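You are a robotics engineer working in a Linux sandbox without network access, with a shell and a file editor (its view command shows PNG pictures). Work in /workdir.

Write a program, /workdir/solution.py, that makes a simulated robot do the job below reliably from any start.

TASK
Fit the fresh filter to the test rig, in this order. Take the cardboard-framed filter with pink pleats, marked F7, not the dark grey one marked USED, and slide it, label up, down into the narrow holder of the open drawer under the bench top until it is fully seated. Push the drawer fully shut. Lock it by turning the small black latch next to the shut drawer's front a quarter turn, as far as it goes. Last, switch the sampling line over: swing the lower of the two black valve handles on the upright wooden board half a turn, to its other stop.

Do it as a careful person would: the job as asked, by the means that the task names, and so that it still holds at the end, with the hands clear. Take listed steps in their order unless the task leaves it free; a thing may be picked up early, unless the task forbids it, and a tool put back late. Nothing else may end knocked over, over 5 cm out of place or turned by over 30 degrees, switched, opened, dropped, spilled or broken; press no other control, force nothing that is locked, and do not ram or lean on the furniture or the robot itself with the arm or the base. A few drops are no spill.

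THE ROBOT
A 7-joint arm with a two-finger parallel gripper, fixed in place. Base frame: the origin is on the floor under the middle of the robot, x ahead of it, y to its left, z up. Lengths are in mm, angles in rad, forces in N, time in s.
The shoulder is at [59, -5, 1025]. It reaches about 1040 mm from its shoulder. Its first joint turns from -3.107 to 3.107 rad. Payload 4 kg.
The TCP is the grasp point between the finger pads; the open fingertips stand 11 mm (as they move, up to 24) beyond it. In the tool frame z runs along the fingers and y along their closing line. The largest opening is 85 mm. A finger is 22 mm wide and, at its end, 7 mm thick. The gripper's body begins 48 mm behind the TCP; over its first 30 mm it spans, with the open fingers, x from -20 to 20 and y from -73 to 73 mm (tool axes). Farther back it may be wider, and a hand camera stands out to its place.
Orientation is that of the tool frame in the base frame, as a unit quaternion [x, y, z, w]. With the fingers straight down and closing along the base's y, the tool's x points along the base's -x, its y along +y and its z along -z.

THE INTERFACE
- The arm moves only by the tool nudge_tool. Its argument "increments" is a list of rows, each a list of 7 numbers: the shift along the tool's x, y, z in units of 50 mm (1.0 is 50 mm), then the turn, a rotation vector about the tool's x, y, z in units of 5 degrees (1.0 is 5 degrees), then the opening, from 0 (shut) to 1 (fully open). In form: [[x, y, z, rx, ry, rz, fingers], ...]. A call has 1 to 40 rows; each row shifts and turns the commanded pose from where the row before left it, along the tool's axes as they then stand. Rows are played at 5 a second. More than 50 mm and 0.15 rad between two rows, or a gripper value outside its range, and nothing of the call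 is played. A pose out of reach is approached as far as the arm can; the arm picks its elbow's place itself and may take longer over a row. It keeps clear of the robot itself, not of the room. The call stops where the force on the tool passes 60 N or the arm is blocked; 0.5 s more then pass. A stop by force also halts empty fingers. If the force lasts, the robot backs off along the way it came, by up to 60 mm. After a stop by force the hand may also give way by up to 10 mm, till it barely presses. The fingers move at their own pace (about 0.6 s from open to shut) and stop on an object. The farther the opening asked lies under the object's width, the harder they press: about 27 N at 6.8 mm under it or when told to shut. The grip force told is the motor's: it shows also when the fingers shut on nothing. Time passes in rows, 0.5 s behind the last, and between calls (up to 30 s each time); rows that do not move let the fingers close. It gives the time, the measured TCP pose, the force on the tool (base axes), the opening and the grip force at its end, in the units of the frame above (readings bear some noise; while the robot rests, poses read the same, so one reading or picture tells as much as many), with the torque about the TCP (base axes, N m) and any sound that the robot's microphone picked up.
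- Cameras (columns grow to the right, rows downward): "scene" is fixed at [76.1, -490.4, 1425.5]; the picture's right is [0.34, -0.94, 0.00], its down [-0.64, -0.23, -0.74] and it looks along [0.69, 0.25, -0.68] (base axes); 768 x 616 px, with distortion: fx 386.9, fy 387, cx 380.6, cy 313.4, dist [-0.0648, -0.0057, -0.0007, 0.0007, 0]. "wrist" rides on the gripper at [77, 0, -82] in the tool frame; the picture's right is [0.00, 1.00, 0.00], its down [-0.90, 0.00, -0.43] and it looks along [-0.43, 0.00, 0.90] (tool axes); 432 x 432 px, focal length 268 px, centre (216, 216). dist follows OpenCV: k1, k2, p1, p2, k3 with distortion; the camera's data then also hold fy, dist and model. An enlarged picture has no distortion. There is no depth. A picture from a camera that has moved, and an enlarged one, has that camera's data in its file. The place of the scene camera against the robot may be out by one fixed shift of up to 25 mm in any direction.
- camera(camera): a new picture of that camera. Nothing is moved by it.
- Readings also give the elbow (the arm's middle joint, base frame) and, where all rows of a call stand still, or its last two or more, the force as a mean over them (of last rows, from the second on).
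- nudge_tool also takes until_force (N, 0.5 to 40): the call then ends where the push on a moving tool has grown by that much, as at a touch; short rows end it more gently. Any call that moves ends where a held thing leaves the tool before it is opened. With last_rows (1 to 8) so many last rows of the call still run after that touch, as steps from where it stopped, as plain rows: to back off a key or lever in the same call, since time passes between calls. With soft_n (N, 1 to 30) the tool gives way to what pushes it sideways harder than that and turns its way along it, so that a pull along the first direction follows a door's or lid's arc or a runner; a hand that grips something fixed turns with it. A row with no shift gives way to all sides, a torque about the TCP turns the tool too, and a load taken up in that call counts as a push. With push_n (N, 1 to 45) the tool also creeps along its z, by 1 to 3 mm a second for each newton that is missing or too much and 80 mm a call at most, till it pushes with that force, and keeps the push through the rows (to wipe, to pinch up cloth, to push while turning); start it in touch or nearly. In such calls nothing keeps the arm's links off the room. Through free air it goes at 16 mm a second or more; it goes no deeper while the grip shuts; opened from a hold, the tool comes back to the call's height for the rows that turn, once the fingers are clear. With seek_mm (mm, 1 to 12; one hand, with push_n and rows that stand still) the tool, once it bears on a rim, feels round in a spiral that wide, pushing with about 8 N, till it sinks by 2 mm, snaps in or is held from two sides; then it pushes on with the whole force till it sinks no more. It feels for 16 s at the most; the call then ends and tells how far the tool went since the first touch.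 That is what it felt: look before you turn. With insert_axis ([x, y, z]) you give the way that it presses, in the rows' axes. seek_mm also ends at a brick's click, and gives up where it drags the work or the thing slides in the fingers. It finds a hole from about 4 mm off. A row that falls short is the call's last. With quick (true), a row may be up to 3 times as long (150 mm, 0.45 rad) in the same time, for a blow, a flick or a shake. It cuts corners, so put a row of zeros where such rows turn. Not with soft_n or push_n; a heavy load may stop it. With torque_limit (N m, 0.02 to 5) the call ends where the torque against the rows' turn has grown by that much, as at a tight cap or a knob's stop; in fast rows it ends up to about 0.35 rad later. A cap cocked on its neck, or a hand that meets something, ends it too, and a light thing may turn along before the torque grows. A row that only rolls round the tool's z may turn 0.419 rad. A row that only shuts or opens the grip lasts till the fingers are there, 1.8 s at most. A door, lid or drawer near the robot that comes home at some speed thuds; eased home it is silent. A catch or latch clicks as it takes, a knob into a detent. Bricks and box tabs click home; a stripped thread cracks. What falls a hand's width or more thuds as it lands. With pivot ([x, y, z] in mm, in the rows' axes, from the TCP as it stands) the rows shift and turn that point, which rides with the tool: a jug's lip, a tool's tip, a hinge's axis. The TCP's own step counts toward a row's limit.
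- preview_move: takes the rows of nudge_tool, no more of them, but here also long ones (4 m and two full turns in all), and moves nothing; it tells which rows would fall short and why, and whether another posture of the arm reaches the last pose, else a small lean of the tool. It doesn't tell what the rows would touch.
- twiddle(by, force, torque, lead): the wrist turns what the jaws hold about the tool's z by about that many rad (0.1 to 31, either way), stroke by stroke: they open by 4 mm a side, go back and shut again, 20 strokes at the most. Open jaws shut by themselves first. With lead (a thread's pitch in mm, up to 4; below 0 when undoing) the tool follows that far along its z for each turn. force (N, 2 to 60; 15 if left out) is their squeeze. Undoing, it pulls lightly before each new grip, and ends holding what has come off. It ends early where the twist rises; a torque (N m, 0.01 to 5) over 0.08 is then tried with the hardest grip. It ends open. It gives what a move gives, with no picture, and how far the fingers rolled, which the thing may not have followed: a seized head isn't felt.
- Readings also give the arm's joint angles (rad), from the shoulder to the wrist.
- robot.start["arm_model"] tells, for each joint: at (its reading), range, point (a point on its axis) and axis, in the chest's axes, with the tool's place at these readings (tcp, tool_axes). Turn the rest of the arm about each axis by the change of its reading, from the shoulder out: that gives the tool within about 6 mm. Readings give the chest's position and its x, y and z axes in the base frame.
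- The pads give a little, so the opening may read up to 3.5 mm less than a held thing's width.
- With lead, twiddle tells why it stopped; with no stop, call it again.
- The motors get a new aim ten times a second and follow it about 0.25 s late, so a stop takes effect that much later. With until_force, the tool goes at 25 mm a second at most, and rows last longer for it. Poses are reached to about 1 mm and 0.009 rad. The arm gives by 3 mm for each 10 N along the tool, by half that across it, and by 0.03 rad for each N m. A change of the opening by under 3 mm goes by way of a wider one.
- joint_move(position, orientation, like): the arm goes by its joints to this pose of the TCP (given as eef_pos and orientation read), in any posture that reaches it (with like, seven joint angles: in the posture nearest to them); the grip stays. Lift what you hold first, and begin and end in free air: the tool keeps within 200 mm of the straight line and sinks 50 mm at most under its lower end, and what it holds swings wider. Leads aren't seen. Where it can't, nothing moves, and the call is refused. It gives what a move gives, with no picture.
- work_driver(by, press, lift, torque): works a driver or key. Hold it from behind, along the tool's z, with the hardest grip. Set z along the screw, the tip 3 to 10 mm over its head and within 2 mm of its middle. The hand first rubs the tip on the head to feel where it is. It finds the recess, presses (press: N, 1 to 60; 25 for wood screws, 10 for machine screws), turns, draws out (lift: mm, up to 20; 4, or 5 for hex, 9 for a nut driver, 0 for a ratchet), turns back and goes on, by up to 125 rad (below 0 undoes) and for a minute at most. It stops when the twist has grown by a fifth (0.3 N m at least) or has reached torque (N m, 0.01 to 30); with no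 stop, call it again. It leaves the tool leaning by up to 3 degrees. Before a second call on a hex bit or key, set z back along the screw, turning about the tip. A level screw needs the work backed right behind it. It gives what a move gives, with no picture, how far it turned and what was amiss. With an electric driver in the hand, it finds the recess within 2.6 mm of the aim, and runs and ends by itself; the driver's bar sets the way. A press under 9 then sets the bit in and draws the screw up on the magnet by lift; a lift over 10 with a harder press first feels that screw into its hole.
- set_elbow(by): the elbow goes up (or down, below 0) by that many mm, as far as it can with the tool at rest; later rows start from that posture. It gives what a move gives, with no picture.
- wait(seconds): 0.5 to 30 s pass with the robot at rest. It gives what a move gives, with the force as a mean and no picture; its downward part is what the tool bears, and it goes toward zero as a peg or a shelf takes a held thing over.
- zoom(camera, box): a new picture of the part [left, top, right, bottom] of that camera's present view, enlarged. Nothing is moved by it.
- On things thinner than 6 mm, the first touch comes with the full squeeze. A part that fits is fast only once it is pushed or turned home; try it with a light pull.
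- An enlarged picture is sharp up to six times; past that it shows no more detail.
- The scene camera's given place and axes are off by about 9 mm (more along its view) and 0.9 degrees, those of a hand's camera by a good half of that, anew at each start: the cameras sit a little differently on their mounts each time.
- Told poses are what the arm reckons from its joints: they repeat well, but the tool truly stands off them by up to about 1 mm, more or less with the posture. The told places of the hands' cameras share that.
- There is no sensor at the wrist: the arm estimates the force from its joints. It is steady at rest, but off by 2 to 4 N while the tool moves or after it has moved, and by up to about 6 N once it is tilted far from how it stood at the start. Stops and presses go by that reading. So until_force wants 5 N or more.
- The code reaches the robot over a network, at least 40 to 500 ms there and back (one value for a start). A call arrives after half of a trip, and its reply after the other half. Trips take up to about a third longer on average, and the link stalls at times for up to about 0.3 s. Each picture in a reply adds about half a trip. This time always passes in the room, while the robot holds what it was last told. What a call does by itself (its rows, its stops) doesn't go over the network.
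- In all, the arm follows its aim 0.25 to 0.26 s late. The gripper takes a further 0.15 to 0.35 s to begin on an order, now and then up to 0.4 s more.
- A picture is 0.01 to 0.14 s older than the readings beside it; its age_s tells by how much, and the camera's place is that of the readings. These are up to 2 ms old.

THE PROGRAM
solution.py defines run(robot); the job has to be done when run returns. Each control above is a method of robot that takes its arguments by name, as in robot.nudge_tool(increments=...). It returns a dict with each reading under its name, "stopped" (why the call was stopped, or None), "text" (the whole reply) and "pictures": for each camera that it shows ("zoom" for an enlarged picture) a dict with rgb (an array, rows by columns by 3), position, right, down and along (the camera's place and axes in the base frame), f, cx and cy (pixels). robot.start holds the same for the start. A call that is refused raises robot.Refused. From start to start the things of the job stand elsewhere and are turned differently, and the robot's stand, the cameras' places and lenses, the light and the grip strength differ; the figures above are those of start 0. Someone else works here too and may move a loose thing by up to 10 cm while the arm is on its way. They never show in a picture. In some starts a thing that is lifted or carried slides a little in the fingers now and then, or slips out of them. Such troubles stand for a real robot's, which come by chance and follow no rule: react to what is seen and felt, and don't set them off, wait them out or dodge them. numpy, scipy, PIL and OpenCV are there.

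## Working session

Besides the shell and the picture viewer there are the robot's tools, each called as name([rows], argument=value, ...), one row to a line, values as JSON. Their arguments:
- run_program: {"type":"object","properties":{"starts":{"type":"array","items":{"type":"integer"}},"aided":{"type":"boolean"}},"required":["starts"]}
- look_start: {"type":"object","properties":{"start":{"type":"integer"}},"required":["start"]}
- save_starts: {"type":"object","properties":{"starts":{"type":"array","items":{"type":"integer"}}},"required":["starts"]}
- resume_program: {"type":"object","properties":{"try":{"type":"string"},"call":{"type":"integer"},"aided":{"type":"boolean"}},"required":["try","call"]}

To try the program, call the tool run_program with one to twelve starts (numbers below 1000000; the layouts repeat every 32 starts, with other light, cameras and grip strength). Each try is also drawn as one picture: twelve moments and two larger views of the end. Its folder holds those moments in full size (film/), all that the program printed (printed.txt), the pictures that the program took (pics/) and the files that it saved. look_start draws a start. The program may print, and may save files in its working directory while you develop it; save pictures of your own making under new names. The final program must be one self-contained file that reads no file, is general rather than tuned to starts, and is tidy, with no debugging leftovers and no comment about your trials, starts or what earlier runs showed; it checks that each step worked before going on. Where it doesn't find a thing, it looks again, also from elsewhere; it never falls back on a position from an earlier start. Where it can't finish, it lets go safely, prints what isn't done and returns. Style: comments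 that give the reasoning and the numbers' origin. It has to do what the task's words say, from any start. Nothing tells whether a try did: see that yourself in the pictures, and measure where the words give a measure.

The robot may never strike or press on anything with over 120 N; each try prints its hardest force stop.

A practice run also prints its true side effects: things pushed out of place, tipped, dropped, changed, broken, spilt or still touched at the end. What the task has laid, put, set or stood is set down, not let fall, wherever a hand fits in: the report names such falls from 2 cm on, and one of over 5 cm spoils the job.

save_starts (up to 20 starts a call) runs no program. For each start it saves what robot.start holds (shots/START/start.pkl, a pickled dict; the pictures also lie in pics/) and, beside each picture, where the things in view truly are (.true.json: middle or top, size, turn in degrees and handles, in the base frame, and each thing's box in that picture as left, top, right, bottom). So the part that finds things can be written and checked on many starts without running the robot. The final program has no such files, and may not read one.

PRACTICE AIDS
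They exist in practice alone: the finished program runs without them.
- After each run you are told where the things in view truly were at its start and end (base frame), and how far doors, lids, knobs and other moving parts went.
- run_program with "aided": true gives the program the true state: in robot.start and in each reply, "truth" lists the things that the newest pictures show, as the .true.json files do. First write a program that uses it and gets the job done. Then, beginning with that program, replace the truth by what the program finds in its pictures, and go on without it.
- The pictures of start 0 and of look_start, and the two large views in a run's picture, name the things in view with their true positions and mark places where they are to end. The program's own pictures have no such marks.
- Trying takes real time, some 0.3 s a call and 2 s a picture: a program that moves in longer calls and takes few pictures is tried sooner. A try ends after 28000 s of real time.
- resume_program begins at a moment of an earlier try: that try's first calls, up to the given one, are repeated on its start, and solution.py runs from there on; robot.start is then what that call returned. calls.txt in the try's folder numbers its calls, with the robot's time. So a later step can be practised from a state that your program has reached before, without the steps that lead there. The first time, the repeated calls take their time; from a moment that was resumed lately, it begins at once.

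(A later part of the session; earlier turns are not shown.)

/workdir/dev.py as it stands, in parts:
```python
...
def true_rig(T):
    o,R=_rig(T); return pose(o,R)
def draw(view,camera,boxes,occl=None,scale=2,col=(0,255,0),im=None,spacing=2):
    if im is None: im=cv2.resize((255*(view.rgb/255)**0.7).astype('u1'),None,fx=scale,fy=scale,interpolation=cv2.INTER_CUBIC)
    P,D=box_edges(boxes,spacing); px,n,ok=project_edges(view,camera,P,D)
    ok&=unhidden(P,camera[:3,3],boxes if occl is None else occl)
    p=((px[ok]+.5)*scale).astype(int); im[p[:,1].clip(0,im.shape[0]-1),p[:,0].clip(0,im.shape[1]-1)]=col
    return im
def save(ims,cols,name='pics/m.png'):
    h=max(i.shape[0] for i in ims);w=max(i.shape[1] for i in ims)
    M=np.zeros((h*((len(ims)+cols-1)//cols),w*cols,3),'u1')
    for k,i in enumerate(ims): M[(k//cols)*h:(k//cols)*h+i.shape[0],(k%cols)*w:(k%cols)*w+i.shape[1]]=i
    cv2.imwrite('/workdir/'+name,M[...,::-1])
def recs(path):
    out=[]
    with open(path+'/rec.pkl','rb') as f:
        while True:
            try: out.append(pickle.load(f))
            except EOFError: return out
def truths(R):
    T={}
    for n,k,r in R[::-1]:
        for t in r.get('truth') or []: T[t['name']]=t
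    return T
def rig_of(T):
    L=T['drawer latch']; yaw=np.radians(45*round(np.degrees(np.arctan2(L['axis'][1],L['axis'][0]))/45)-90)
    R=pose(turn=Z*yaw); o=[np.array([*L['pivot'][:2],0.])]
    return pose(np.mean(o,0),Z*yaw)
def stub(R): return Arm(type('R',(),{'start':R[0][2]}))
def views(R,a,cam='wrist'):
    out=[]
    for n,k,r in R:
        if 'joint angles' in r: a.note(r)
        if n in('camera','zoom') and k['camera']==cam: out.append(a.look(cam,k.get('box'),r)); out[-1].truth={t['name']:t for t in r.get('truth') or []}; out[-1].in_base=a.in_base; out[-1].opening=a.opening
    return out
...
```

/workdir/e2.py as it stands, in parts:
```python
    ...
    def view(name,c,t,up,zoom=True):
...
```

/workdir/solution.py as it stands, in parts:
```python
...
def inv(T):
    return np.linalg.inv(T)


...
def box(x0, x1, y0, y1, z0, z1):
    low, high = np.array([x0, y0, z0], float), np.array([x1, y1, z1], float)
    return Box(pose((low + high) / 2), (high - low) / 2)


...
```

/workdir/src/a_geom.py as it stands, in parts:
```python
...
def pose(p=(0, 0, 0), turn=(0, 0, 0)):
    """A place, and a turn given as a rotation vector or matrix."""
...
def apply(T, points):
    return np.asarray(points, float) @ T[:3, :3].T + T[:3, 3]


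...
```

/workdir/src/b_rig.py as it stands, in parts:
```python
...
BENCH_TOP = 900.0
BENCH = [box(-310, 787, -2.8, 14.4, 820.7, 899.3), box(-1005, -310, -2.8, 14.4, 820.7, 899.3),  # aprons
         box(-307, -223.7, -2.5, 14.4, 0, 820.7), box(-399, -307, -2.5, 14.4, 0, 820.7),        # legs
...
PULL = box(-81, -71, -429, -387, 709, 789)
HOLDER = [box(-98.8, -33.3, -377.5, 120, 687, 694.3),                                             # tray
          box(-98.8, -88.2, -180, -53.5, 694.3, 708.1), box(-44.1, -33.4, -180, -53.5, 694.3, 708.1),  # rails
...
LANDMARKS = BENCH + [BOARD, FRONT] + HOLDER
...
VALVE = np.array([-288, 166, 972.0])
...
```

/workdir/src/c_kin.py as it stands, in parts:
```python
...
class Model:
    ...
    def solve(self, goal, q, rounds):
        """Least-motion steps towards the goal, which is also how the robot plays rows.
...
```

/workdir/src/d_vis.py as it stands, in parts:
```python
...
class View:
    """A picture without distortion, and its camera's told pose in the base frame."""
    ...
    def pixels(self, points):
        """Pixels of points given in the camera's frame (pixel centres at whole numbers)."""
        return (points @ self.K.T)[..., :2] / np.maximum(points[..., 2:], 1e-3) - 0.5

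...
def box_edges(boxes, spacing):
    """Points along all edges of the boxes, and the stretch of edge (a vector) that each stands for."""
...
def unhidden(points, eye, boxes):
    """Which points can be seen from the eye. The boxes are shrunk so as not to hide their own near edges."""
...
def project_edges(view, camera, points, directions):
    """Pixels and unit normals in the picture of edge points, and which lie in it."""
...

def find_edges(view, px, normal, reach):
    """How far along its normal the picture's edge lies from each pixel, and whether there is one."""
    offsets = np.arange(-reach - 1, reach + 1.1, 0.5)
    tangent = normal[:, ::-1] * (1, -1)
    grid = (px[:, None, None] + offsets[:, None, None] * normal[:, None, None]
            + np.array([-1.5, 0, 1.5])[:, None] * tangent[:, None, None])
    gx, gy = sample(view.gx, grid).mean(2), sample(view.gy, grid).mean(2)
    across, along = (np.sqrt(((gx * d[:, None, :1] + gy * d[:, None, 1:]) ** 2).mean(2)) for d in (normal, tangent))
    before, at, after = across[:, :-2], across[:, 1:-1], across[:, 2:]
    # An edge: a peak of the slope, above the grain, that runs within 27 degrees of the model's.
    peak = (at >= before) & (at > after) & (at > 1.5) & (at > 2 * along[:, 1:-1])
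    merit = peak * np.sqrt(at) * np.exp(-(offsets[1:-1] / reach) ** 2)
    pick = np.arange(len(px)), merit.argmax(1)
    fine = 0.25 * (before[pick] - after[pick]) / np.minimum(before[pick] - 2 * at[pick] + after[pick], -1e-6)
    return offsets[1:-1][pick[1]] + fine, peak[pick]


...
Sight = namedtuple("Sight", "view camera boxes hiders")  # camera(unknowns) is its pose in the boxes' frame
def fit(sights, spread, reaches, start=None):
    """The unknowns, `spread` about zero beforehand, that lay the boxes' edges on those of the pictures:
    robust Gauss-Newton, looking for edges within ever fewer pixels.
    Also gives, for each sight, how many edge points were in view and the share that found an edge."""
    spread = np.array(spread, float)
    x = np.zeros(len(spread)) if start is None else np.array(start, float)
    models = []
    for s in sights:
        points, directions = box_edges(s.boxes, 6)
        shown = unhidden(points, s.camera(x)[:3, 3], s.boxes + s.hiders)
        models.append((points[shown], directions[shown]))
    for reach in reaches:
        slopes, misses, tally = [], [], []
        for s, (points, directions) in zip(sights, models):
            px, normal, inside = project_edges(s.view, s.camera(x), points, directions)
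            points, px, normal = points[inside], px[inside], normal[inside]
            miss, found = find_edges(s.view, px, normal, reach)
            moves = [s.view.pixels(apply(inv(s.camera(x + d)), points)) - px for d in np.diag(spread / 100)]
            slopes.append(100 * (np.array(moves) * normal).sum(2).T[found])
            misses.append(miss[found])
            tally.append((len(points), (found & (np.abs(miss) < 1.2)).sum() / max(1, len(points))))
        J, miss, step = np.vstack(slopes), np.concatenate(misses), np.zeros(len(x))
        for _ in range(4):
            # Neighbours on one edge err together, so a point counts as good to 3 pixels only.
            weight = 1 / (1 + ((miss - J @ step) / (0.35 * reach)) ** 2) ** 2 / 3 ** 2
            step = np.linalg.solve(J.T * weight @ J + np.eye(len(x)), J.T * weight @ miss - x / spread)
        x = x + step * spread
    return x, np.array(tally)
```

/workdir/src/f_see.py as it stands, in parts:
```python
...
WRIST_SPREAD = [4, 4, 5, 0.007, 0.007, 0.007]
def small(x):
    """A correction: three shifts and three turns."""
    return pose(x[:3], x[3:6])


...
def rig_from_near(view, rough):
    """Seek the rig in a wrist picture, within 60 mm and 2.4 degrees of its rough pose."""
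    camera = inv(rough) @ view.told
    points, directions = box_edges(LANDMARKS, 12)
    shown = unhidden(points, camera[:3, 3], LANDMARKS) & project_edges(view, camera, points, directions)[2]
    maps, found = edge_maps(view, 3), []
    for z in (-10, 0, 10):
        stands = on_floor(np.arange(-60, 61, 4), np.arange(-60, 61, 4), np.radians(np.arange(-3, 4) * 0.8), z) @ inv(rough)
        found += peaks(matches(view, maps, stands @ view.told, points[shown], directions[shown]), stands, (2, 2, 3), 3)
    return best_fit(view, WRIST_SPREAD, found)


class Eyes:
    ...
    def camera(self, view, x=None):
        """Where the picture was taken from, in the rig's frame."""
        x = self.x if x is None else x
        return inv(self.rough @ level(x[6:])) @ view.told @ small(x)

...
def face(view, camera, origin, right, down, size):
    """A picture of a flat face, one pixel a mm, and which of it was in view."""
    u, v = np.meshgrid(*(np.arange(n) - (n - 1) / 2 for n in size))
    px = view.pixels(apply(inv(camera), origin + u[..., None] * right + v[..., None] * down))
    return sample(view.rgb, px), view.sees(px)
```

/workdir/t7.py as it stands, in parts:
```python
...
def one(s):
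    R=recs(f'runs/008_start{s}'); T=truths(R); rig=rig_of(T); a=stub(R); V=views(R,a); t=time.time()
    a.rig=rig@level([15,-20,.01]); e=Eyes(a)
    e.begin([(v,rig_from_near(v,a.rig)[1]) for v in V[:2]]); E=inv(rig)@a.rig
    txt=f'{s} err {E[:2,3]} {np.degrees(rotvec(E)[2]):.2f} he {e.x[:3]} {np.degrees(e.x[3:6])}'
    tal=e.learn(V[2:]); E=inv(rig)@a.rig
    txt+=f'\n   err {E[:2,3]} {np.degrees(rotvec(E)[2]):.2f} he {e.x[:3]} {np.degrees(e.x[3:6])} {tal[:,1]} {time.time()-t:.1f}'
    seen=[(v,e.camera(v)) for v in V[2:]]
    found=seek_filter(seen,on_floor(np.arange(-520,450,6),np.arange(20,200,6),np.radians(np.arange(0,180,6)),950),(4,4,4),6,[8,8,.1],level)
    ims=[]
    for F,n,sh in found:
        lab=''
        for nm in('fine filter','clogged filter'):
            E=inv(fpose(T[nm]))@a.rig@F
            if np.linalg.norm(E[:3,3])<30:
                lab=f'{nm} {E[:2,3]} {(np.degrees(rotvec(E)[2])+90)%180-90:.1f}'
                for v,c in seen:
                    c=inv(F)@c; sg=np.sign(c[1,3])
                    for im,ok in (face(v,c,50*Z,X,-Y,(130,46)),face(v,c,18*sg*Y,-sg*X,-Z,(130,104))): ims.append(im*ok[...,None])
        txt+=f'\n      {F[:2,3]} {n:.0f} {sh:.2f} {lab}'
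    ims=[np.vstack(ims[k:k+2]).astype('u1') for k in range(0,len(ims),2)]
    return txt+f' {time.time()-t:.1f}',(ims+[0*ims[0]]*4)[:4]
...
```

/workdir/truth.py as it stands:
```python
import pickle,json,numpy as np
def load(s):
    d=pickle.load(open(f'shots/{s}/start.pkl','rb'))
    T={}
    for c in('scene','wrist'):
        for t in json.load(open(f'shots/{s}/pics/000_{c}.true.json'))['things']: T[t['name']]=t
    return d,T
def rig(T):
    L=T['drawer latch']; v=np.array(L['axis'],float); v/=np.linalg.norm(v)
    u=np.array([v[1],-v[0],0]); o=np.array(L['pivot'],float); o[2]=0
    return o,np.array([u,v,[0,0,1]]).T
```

View /workdir/pics/m.png

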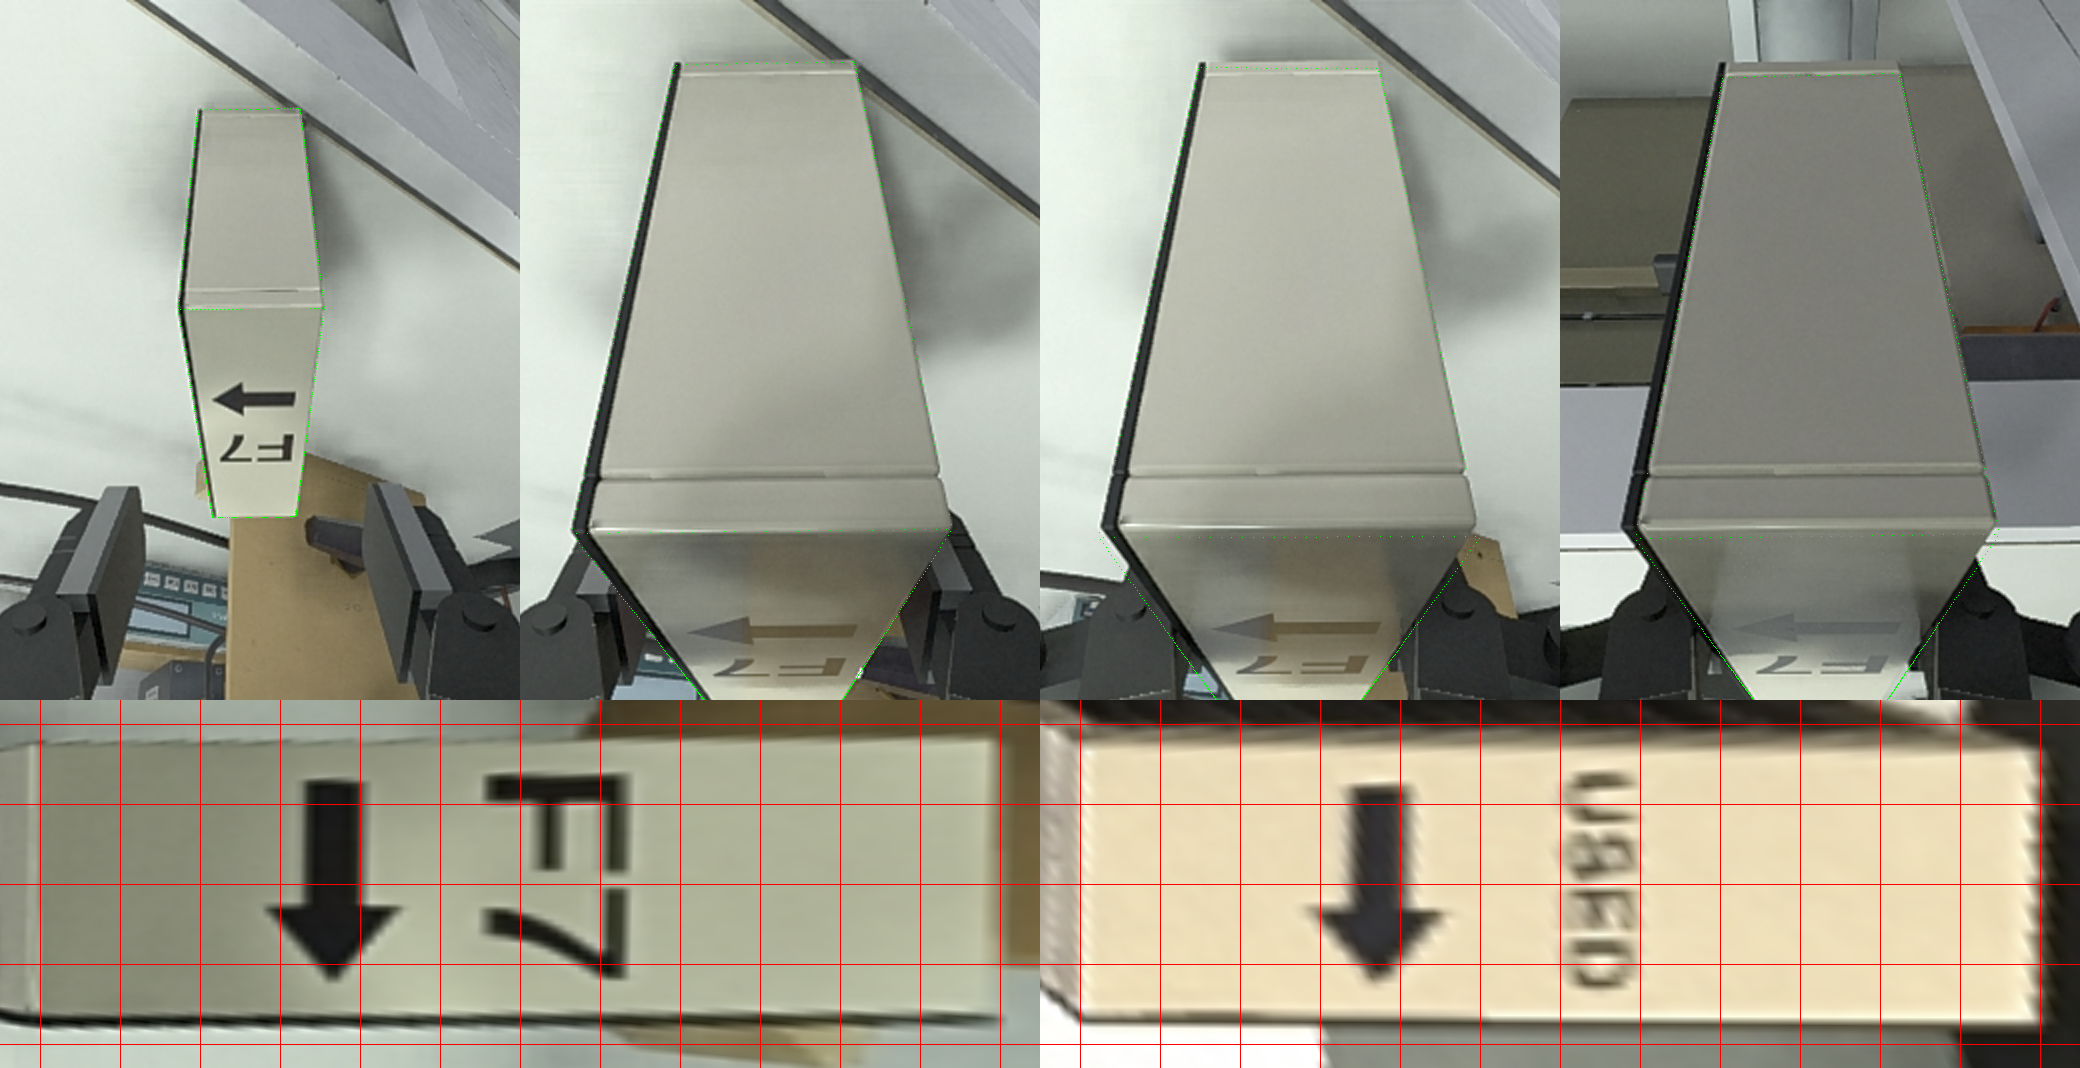

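```bash
cd /workdir && cat > t9.py <<'E'
exec(open('dev.py').read())
import collections
res=collections.defaultdict(list); ims=[]
for s in (1,4,8,12,17,22,29,21):
    R=recs(f'runs/008_start{s}'); T=truths(R); rig=rig_of(T); a=stub(R); V=views(R,a)
    S=[Sight(v,lambda x,v=v:inv(rig)@v.told@small(x),LANDMARKS,[]) for v in V]
    x,t=fit(S,WRIST_SPREAD,(10,8,6,4,3,2,2))
    for j,sg in enumerate(S):
        c=sg.camera(x)
        if s in (12,17) and j<3: ims.append(draw(sg.view,c,LANDMARKS,scale=1.5,spacing=5))
        for bi,b in enumerate(LANDMARKS):
            P,D=box_edges([b],6); L=np.round(apply(inv(b.pose),P)/b.half,3); ok=unhidden(P,c[:3,3],LANDMARKS)
            px,n,ins=project_edges(sg.view,c,P,D); ok&=ins
            if not ok.any(): continue
            m,f=find_edges(sg.view,px[ok],n[ok],3)
            J=np.array([((sg.view.pixels(apply(inv(c),P[ok]+d))-px[ok])*n[ok]).sum(1) for d in np.eye(3)]).T
            for l,mm,ff,jj in zip(L[ok],m,f,J):
                key=(bi,''.join('-+'[int(q>0)] if abs(q)==1 else '.' for q in l))
                sc=np.linalg.norm(jj); sgn=np.sign(jj[np.argmax(np.abs(jj)*(1,1.5,1))])
                res[key].append((ff,mm*sgn/sc,*(jj*sgn/sc)))
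for k in sorted(res):
    r=np.array(res[k]); f=r[:,0]>0
    if len(r)>60 and f.any(): print(k,len(r),f'{f.mean():.2f} med {np.median(r[f,1]):.2f} iqr {np.subtract(*np.percentile(r[f,1],[75,25])):.2f}',r[f,2:].mean(0))
save(ims,3)
E
python3 t9.py
```

```text
(0, '--.') 138 0.91 med -0.34 iqr 0.51 [0.73 0.64 0.  ]
(0, '.++') 1954 0.97 med 0.61 iqr 0.58 [-0.    0.77  0.57]
(0, '.-+') 1900 0.98 med -0.44 iqr 0.55 [0.   0.78 0.55]
(0, '.--') 2535 0.91 med -0.32 iqr 0.72 [0.   0.8  0.54]
(1, '+-.') 138 0.91 med -0.34 iqr 0.51 [0.73 0.64 0.  ]
(1, '.++') 284 0.99 med 0.51 iqr 0.48 [0.   0.91 0.42]
(1, '.-+') 257 0.98 med -0.63 iqr 0.30 [-0.    0.92  0.38]
(1, '.--') 377 0.74 med -0.52 iqr 0.78 [0.   0.91 0.37]
(2, '++.') 2900 0.91 med -0.29 iqr 1.37 [0.82 0.5  0.  ]
(2, '+-.') 3224 0.75 med -0.52 iqr 2.07 [0.81 0.51 0.  ]
(2, '--.') 3045 0.80 med 1.06 iqr 1.39 [0.69 0.7  0.  ]
(2, '.-+') 326 0.64 med 0.24 iqr 1.92 [0.   0.73 0.64]
(2, '.--') 208 0.91 med 1.57 iqr 7.44 [0.   0.97 0.22]
(3, '+-.') 3045 0.80 med 1.06 iqr 1.39 [0.69 0.7  0.  ]
(3, '--.') 3024 0.85 med 0.22 iqr 1.39 [0.58 0.8  0.  ]
(3, '.-+') 171 0.41 med 0.42 iqr 1.87 [0.   0.84 0.48]
(3, '.--') 284 0.87 med 0.98 iqr 4.40 [-0.    0.98  0.2 ]
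(4, '+-.') 264 0.69 med -2.43 iqr 5.26 [-0.29  0.96 -0.  ]
(4, '-+.') 261 0.66 med -2.19 iqr 4.24 [-0.34  0.94 -0.  ]
(4, '--.') 436 0.85 med 0.91 iqr 10.13 [-0.33  0.94  0.  ]
(4, '.--') 172 0.87 med 1.32 iqr 3.74 [-0.    0.97  0.26]
(5, '+-.') 187 0.94 med 1.98 iqr 5.58 [-0.33  0.94 -0.  ]
(5, '--.') 248 0.08 med 2.58 iqr 2.34 [0.86 0.51 0.  ]
(5, '.++') 2998 0.93 med -0.46 iqr 0.94 [0.   0.97 0.23]
(5, '.-+') 2978 0.93 med -0.27 iqr 1.19 [0.   0.97 0.22]
(5, '.--') 3054 0.74 med 0.17 iqr 3.90 [-0.    0.98  0.2 ]
(6, '.++') 2293 0.40 med 3.83 iqr 7.71 [0.   0.45 0.89]
(6, '.-+') 2233 0.97 med 0.26 iqr 0.56 [-0.    0.79  0.55]
(7, '++.') 490 0.83 med -0.18 iqr 1.69 [ 0.9   0.29 -0.  ]
(7, '+-.') 489 0.82 med 0.09 iqr 1.60 [ 0.9   0.29 -0.  ]
(7, '-+.') 194 0.72 med -0.67 iqr 0.87 [ 0.91  0.42 -0.  ]
(7, '--.') 321 0.75 med -0.38 iqr 1.07 [ 0.84  0.52 -0.  ]
(7, '.++') 228 0.97 med 0.04 iqr 1.67 [0.   0.33 0.94]
(7, '.-+') 228 0.97 med 0.09 iqr 1.63 [0.   0.34 0.94]
(7, '.--') 380 0.82 med -0.07 iqr 0.88 [0.   0.7  0.71]
(8, '++.') 74 0.95 med -1.43 iqr 2.36 [ 0.76  0.24 -0.  ]
(9, '+.+') 1311 0.91 med -0.10 iqr 2.07 [ 0.98 -0.   -0.02]
(9, '+.-') 675 0.90 med -0.96 iqr 2.16 [ 0.98 -0.   -0.18]
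(9, '-.+') 1108 0.90 med -0.02 iqr 1.44 [ 0.98 -0.   -0.07]
(9, '-.-') 432 0.92 med 0.59 iqr 1.95 [ 0.99 -0.    0.13]
(9, '.++') 154 0.12 med -0.00 iqr 4.02 [-0.    0.66  0.75]
(10, '+.+') 495 0.91 med 0.07 iqr 1.18 [ 0.98  0.   -0.09]
(10, '+.-') 342 0.97 med -0.30 iqr 1.66 [ 0.97  0.   -0.19]
(10, '-.+') 504 0.90 med 0.04 iqr 0.91 [ 0.98  0.   -0.09]
(10, '-.-') 157 0.95 med 0.19 iqr 3.33 [0.99 0.   0.15]
(10, '.++') 62 0.98 med -0.71 iqr 0.77 [0.   0.91 0.37]
(11, '+.+') 524 0.92 med 0.02 iqr 0.89 [ 0.98  0.   -0.  ]
(11, '+.-') 235 0.93 med -2.35 iqr 2.26 [ 0.98  0.   -0.2 ]
(11, '-.+') 511 0.93 med 0.11 iqr 0.85 [ 0.98  0.   -0.01]
(11, '-.-') 277 0.94 med 0.84 iqr 1.93 [0.99 0.   0.14]
(11, '.++') 64 0.98 med -0.76 iqr 0.67 [0.   0.91 0.35]
(12, '++.') 101 0.91 med -0.17 iqr 1.54 [0.78 0.54 0.  ]
(12, '+-.') 200 0.81 med 0.59 iqr 2.47 [ 0.57  0.37 -0.  ]
(12, '-+.') 78 0.95 med -0.41 iqr 0.73 [0.22 0.3  0.  ]
(12, '--.') 183 0.77 med -0.53 iqr 2.19 [ 0.49  0.46 -0.  ]
(12, '.++') 347 0.91 med -0.81 iqr 1.12 [0.   0.89 0.4 ]
(12, '.-+') 347 0.99 med -0.70 iqr 0.78 [0.   0.9  0.38]
(12, '.--') 220 0.95 med 0.22 iqr 0.66 [-0.    0.92  0.35]
(14, '++.') 68 0.88 med -0.68 iqr 1.07 [0.75 0.48 0.  ]
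(14, '-+.') 64 0.77 med 0.86 iqr 1.13 [ 0.56  0.1  -0.  ]
(14, '.++') 81 0.98 med -1.09 iqr 0.78 [0.   0.94 0.32]
(14, '.-+') 80 1.00 med -0.17 iqr 0.52 [-0.    0.96  0.27]
(15, '++.') 91 0.88 med -1.00 iqr 1.21 [ 0.62  0.65 -0.  ]
(15, '+-.') 272 0.94 med 0.17 iqr 0.78 [0.62 0.08 0.  ]
(15, '-+.') 76 0.82 med -0.02 iqr 0.78 [ 0.93 -0.13  0.  ]
(15, '--.') 285 0.92 med -0.18 iqr 0.91 [0.74 0.43 0.  ]
(15, '.++') 179 0.97 med -0.44 iqr 1.32 [0.   0.96 0.26]
(15, '.-+') 176 1.00 med -0.93 iqr 0.51 [-0.    0.96  0.25]
(15, '.--') 176 0.96 med -0.73 iqr 0.72 [0.   0.98 0.19]
```

View /workdir/pics/m.png

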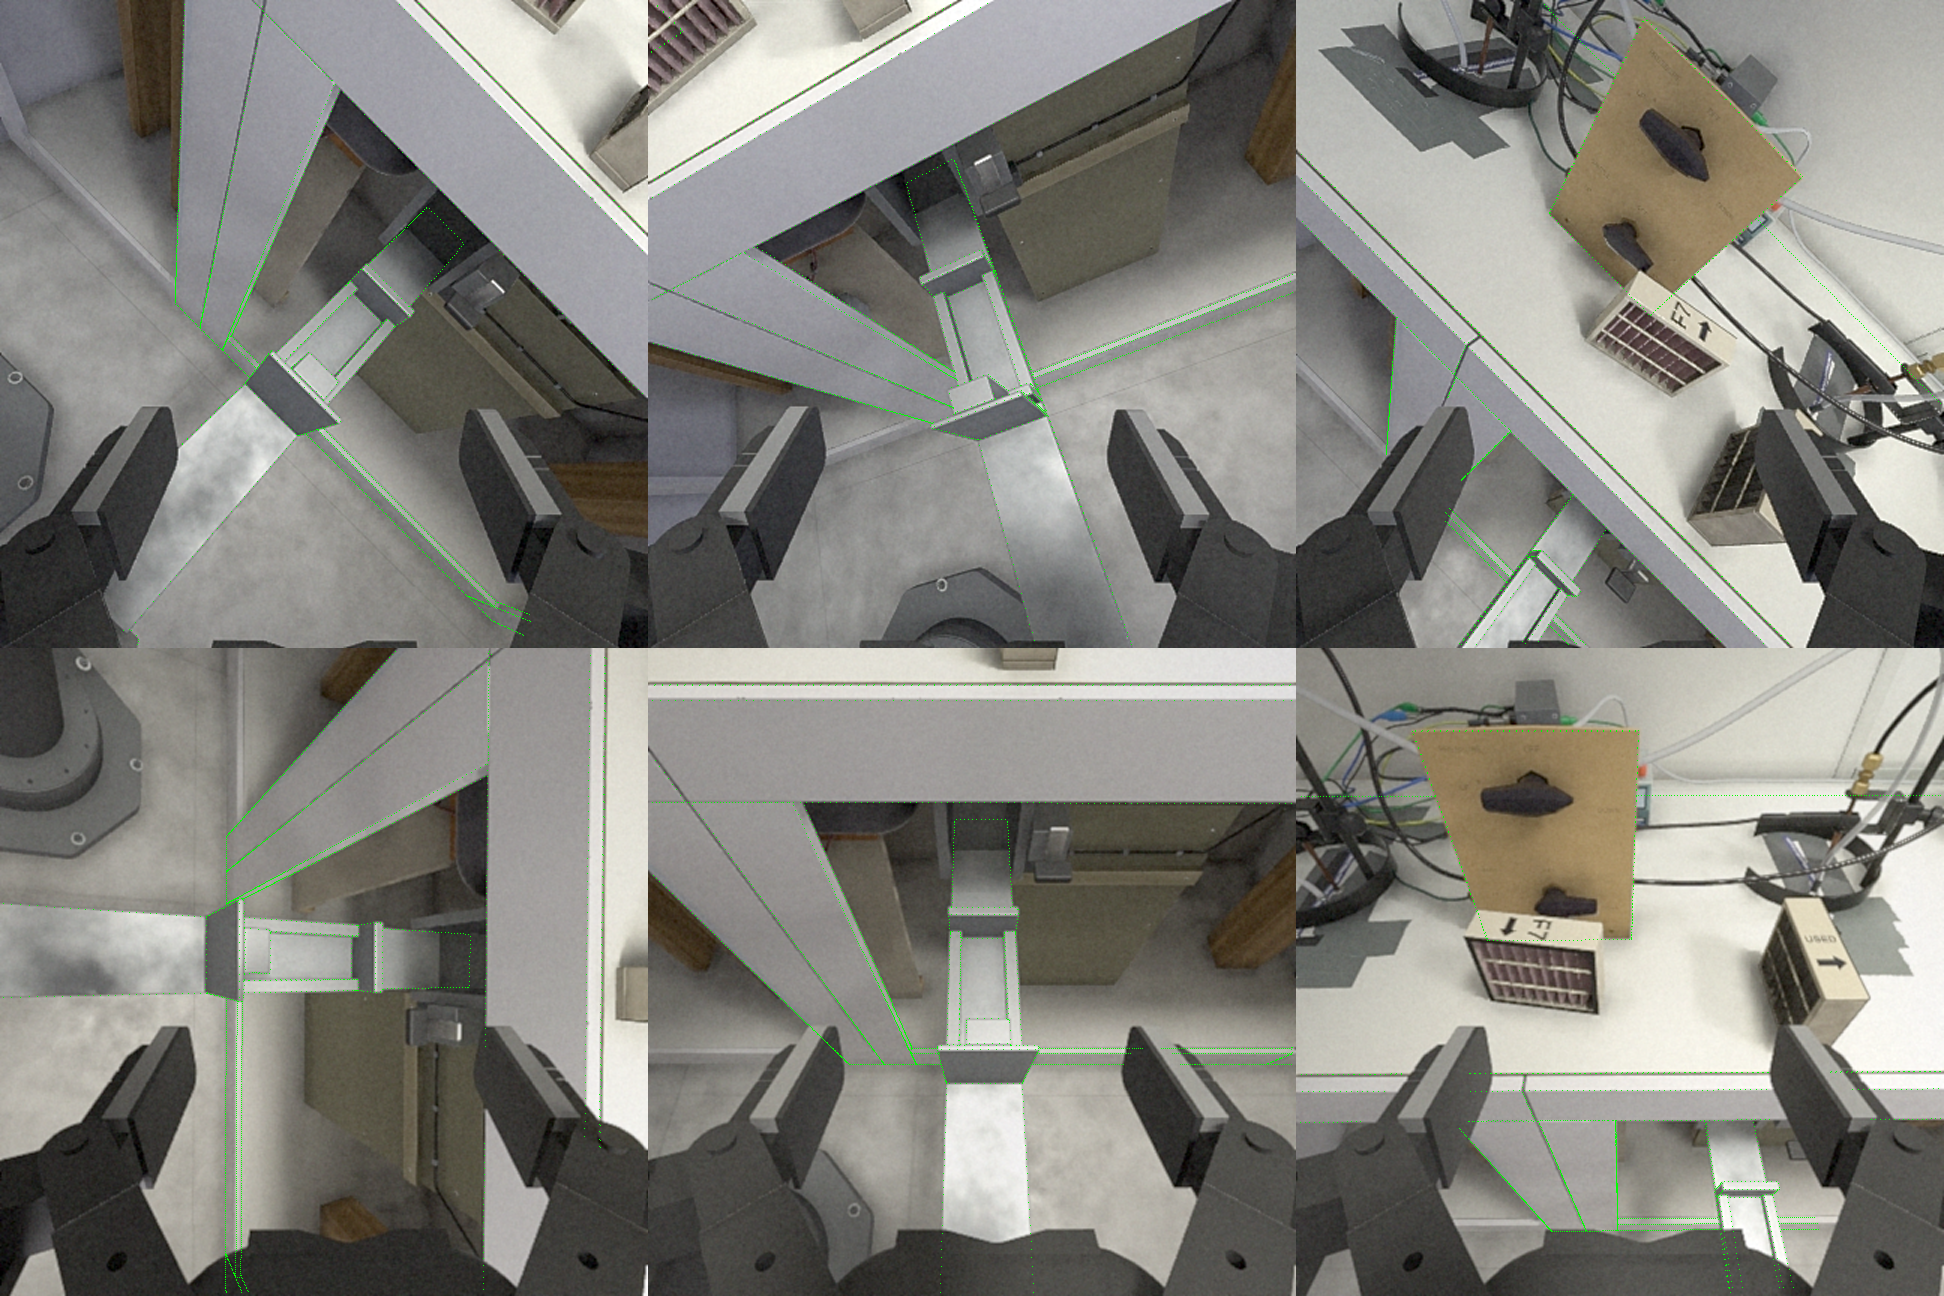

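```bash
cd /workdir && python3 - <<'E'
s=open('src/d_vis.py').read()
s=s.replace('''    models = []
    for s in sights:
        points, directions = box_edges(s.boxes, 6)
        shown = unhidden(points, s.camera(x)[:3, 3], s.boxes + s.hiders)
        models.append((points[shown], directions[shown]))
''','''    models = [shown_edges(s.view, s.camera(x), s.boxes, s.hiders, 3) for s in sights]
''')
s=s.replace('''def find_edges(''','''def shown_edges(view, camera, boxes, hiders, apart):
    """The boxes' edge points that the camera has in view, thinned to lie `apart` pixels apart."""
    points, directions = box_edges(boxes, 2)
    px, _, shown = project_edges(view, camera, points, directions)
    shown &= unhidden(points, camera[:3, 3], boxes + hiders)
    length = np.linalg.norm(view.pixels(apply(inv(camera), points + directions)) - px, axis=1) * shown
    keep = np.diff(np.floor(np.cumsum(length) / apart), prepend=0) > 0
    return points[keep], directions[keep] * np.maximum(1, apart / length[keep, None])


def find_edges(''')
open('src/d_vis.py','w').write(s)
s=open('src/f_see.py').read()
s=s.replace('''    camera = inv(rough) @ view.told
    points, directions = box_edges(LANDMARKS, 12)
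    shown = unhidden(points, camera[:3, 3], LANDMARKS) & project_edges(view, camera, points, directions)[2]
''','''    model = shown_edges(view, inv(rough) @ view.told, LANDMARKS, [], 10)
''').replace("points[shown], directions[shown]), stands, (2, 2, 3), 3)","*model), stands, (2, 2, 3), 3)")
open('src/f_see.py','w').write(s)
s=open('src/b_rig.py').read()
i=s.index('BENCH = [');j=s.index('BOARD =')
s=s[:i]+'''BENCH = [box(-1005, 787, -3.2, 556, 820.7, 899.3),                                    # top and apron
         box(-399, -223.7, -2.8, 14.4, 0, 820.7), box(693, 787, -2.8, 14.4, 0, 820.7),  # legs
         box(-223.7, 693, -1.4, 11, 0, 99.6)]                                          # sill
'''+s[j:]
s=s.replace("box(-98.8, -33.3, -377.5, 120, 687","box(-98.8, -33.3, -377.5, 50, 687")
open('src/b_rig.py','w').write(s)
E
cat > ba2.py <<'E'
exec(open('dev.py').read())
# bundle adjustment of the faces: rig at truth
data=[]
for path in sys.argv[1:]:
    R=recs(path); T=truths(R); rig=rig_of(T); a=stub(R); V=views(R,a)[:4]
    S=[Sight(v,lambda x,v=v:inv(rig)@v.told@small(x),LANDMARKS,[]) for v in V]
    x,t=fit(S,WRIST_SPREAD,(10,8,6,4,3,2,2)); data.append([rig,V,np.r_[x,np.zeros(2+6*len(V))]])
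lo=np.array([b.pose[:3,3]-b.half for b in LANDMARKS]); hi=np.array([b.pose[:3,3]+b.half for b in LANDMARKS]); F0=np.stack([lo,hi],2); F=F0.copy()
sp=np.r_[WRIST_SPREAD,.3,.3,([.4]*3+[.0007]*3)*4]
for it in range(6):
    B=[box(*f.ravel()) for f in F]; nF=F.size; N=nF+len(data)*len(sp); H=np.zeros((N,N)); g=np.zeros(N)
    H[range(nF),range(nF)]=1/1.5**2; g[:nF]=-(F-F0).ravel()/1.5**2
    for di,(rig,V,x) in enumerate(data):
        o=nF+di*len(sp); idx=np.r_[0:nF,o:o+len(sp)]; H[range(o,o+len(sp)),range(o,o+len(sp))]+=1/sp**2; g[o:o+len(sp)]-=x/sp**2
        for j,v in enumerate(V):
            cam=lambda x:inv(rig@pose((x[6],x[7],0)))@v.told@small(x)@small(x[8+6*j:])
            c=cam(x)
            for bi,b in enumerate(B):
                P,D=shown_edges(v,c,[b],B,3)
                if not len(P): continue
                px,n,_=project_edges(v,c,P,D); m,f=find_edges(v,px,n,2); P,px,n,m=P[f],px[f],n[f],m[f]
                L=apply(inv(b.pose),P)/b.half; J=np.zeros((len(P),len(idx)))
                for k in range(3):
                    d=((v.pixels(apply(inv(c),P+0.1*np.eye(3)[k]))-px)*n).sum(1)*10
                    J[:,bi*6+2*k]=d*(L[:,k]<-.9999); J[:,bi*6+2*k+1]=d*(L[:,k]>.9999)
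                for k in list(range(8))+list(range(8+6*j,14+6*j)):
                    J[:,nF+k]=((v.pixels(apply(inv(cam(x+np.eye(len(x))[k]*sp[k]/100)),P))-px)*n).sum(1)*100/sp[k]
                w=1/(1+(m/.7)**2)**2/4
                H[np.ix_(idx,idx)]+=J.T*w@J; g[idx]+=J.T*w@m
    st=np.linalg.solve(H,g); F+=st[:nF].reshape(F.shape)
    for di,d in enumerate(data): d[2]=d[2]+st[nF+di*len(sp):][:len(sp)]
sd=np.sqrt(np.diag(np.linalg.inv(H)))[:nF].reshape(F.shape)
for f,f0,q in zip(F,F0,sd): print('box(%s)'%', '.join('%.1f'%u for u in f.ravel()),(f-f0).ravel().round(1),q.ravel().round(1))
for d in data: print(d[2][:3],np.degrees(d[2][3:6]),d[2][6:8],np.abs(d[2][8:].reshape(-1,6)).max(0)*[1,1,1,1e3,1e3,1e3])
E
python3 ba2.py runs/008_start*
```

```text
box(-1005.0, 787.0, -3.4, 557.8, 820.5, 898.9) [ 0.   0.  -0.2  1.8 -0.2 -0.4] [1.5 1.5 0.3 1.  0.4 0.4]
box(-397.1, -223.5, -3.6, 13.5, 0.2, 821.5) [ 1.9  0.2 -0.8 -0.9  0.2  0.8] [0.5 0.3 0.4 0.4 1.4 0.5]
box(693.6, 787.4, -4.1, 13.7, 0.3, 820.7) [ 0.6  0.4 -1.3 -0.7  0.3  0. ] [1.4 1.4 0.8 1.3 1.5 1.5]
box(-223.6, 692.7, -2.6, 9.7, 0.2, 98.3) [ 0.1 -0.3 -1.2 -1.3  0.2 -1.3] [1.3 1.4 0.4 0.4 1.2 1.1]
box(-381.7, -203.1, 191.4, 191.6, 899.8, 1134.1) [-0.2  0.4 -0.1 -0.9 -0.2 -0.6] [0.4 0.2 0.4 0.5 0.5 0.4]
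box(-120.3, -21.6, -388.2, -378.1, 681.7, 815.8) [ 0.2  0.7 -1.2 -0.6 -0.3 -0.2] [0.8 0.4 0.9 0.5 1.2 1. ]
box(-98.6, -33.4, -377.9, 49.3, 687.7, 693.9) [ 0.2 -0.1 -0.4 -0.7  0.7 -0.4] [0.2 0.2 0.4 0.9 0.8 0.5]
box(-98.8, -88.2, -180.0, -54.0, 693.3, 707.1) [ 0.  -0.   0.  -0.5 -1.  -1. ] [0.2 0.2 1.1 0.6 1.4 0.6]
box(-44.0, -33.4, -179.8, -54.3, 693.9, 707.6) [ 0.1 -0.   0.2 -0.8 -0.4 -0.5] [0.2 0.2 1.2 0.6 1.4 0.6]
box(-99.2, -33.0, -54.3, -45.9, 695.6, 735.8) [-0.2  0.1 -0.8 -0.6  1.3 -0.7] [0.4 0.4 0.3 0.4 0.7 0.5]
box(-98.7, -33.5, -188.9, -181.0, 694.4, 736.1) [ 0.1 -0.1 -0.8 -1.   0.1 -0.2] [0.8 0.9 0.5 0.4 1.4 1.2]
box(-80.4, -51.8, -196.8, -180.7, 694.3, 793.0) [ 0.2 -0.3  0.2 -0.7  0.  -1. ] [0.3 0.3 0.3 0.4 1.5 0.7]
box(-98.8, -33.5, -201.9, -198.9, 694.4, 793.3) [ 0.2 -0.1 -0.8 -0.7  0.1 -1. ] [0.3 0.3 0.3 0.3 1.  0.7]
[-3.45 -0.64 -3.26] [ 0.37 -0.24  0.02] [-0.18 -0.07] [0.24 0.17 0.12 0.26 0.23 0.29]
[ 1.2  -1.52 -2.17] [ 0.13  0.2  -0.38] [-0.1   0.14] [0.26 0.18 0.12 0.26 0.39 0.25]
[-4.06  4.95 -3.96] [-0.36  0.23 -0.01] [0.11 0.24] [0.16 0.25 0.12 0.57 0.12 0.13]
[-3.41 -1.67 -3.32] [-0.09  0.02 -0.06] [-0.2  -0.45] [0.49 0.25 0.13 0.49 0.53 0.2 ]
[-1.4  2.2 -4.1] [ 0.17  0.17 -0.07] [ 0.24 -0.12] [0.15 0.28 0.2  0.61 0.31 0.45]
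[0.21 1.37 9.66] [-0.42  0.17  0.46] [ 0.32 -0.1 ] [0.33 0.15 0.04 0.16 0.51 0.22]
[ 6.47 -3.69  6.34] [ 0.01 -0.31 -0.01] [ 0.03 -0.16] [0.28 0.19 0.09 0.31 0.42 0.13]
[ 1.08  2.66 -6.03] [-0.12 -0.19  0.29] [-0.05 -0.06] [0.17 0.1  0.05 0.08 0.36 0.13]
```

```bash
cd /workdir && cat > t10.py <<'E'
exec(open('dev.py').read())
def xview(f):
    d=pickle.load(open(f,'rb')); v=View(d['pic'],True,np.zeros((0,4))); v.d=d; return v
d,T=load(0); rig=true_rig(T); he=np.array([0.6,3.7,-3.1,*np.radians([-.4,-.3,.7])])
ims=[]
def grid(im):
    im=(255*(im/255)**.6).astype('u1').copy()
    for k in range(-60,61,20): cv2.line(im,(240+4*k,0),(240+4*k,480),(255,0,0),1); cv2.line(im,(0,240+4*k),(480,240+4*k),(255,0,0),1)
    return im
for n,c in (('valve0',VALVE),('valve1',VALVE),('valve4',VALVE),('valve5',VALVE),('back',(0,-3,750)),('latch0',(0,-3,750)),('latch4',(0,-3,750)),('latch5',(0,-3,750))):
    v=xview(f'runs/007_start0/x_{n}.pkl'); cam=inv(rig)@v.told@small(he)
    ims.append(grid(face(v,cam,np.array(c,float),X/4,-Z/4,(480,480))[0])); print(n,cam[:3,3])
save(ims,4)
E
python3 t10.py
```

```text
valve0 [-361.75   28.9  1050.86]
valve1 [-364.61   34.78  980.23]
valve4 [-212.16   33.86  968.79]
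valve5 [-213.8    27.19 1048.73]
back [ -45.35 -223.49  780.53]
latch0 [ -74.86 -191.    750.38]
latch4 [  -1.28 -146.02  676.41]
latch5 [  -0.55 -190.71  674.8 ]
```

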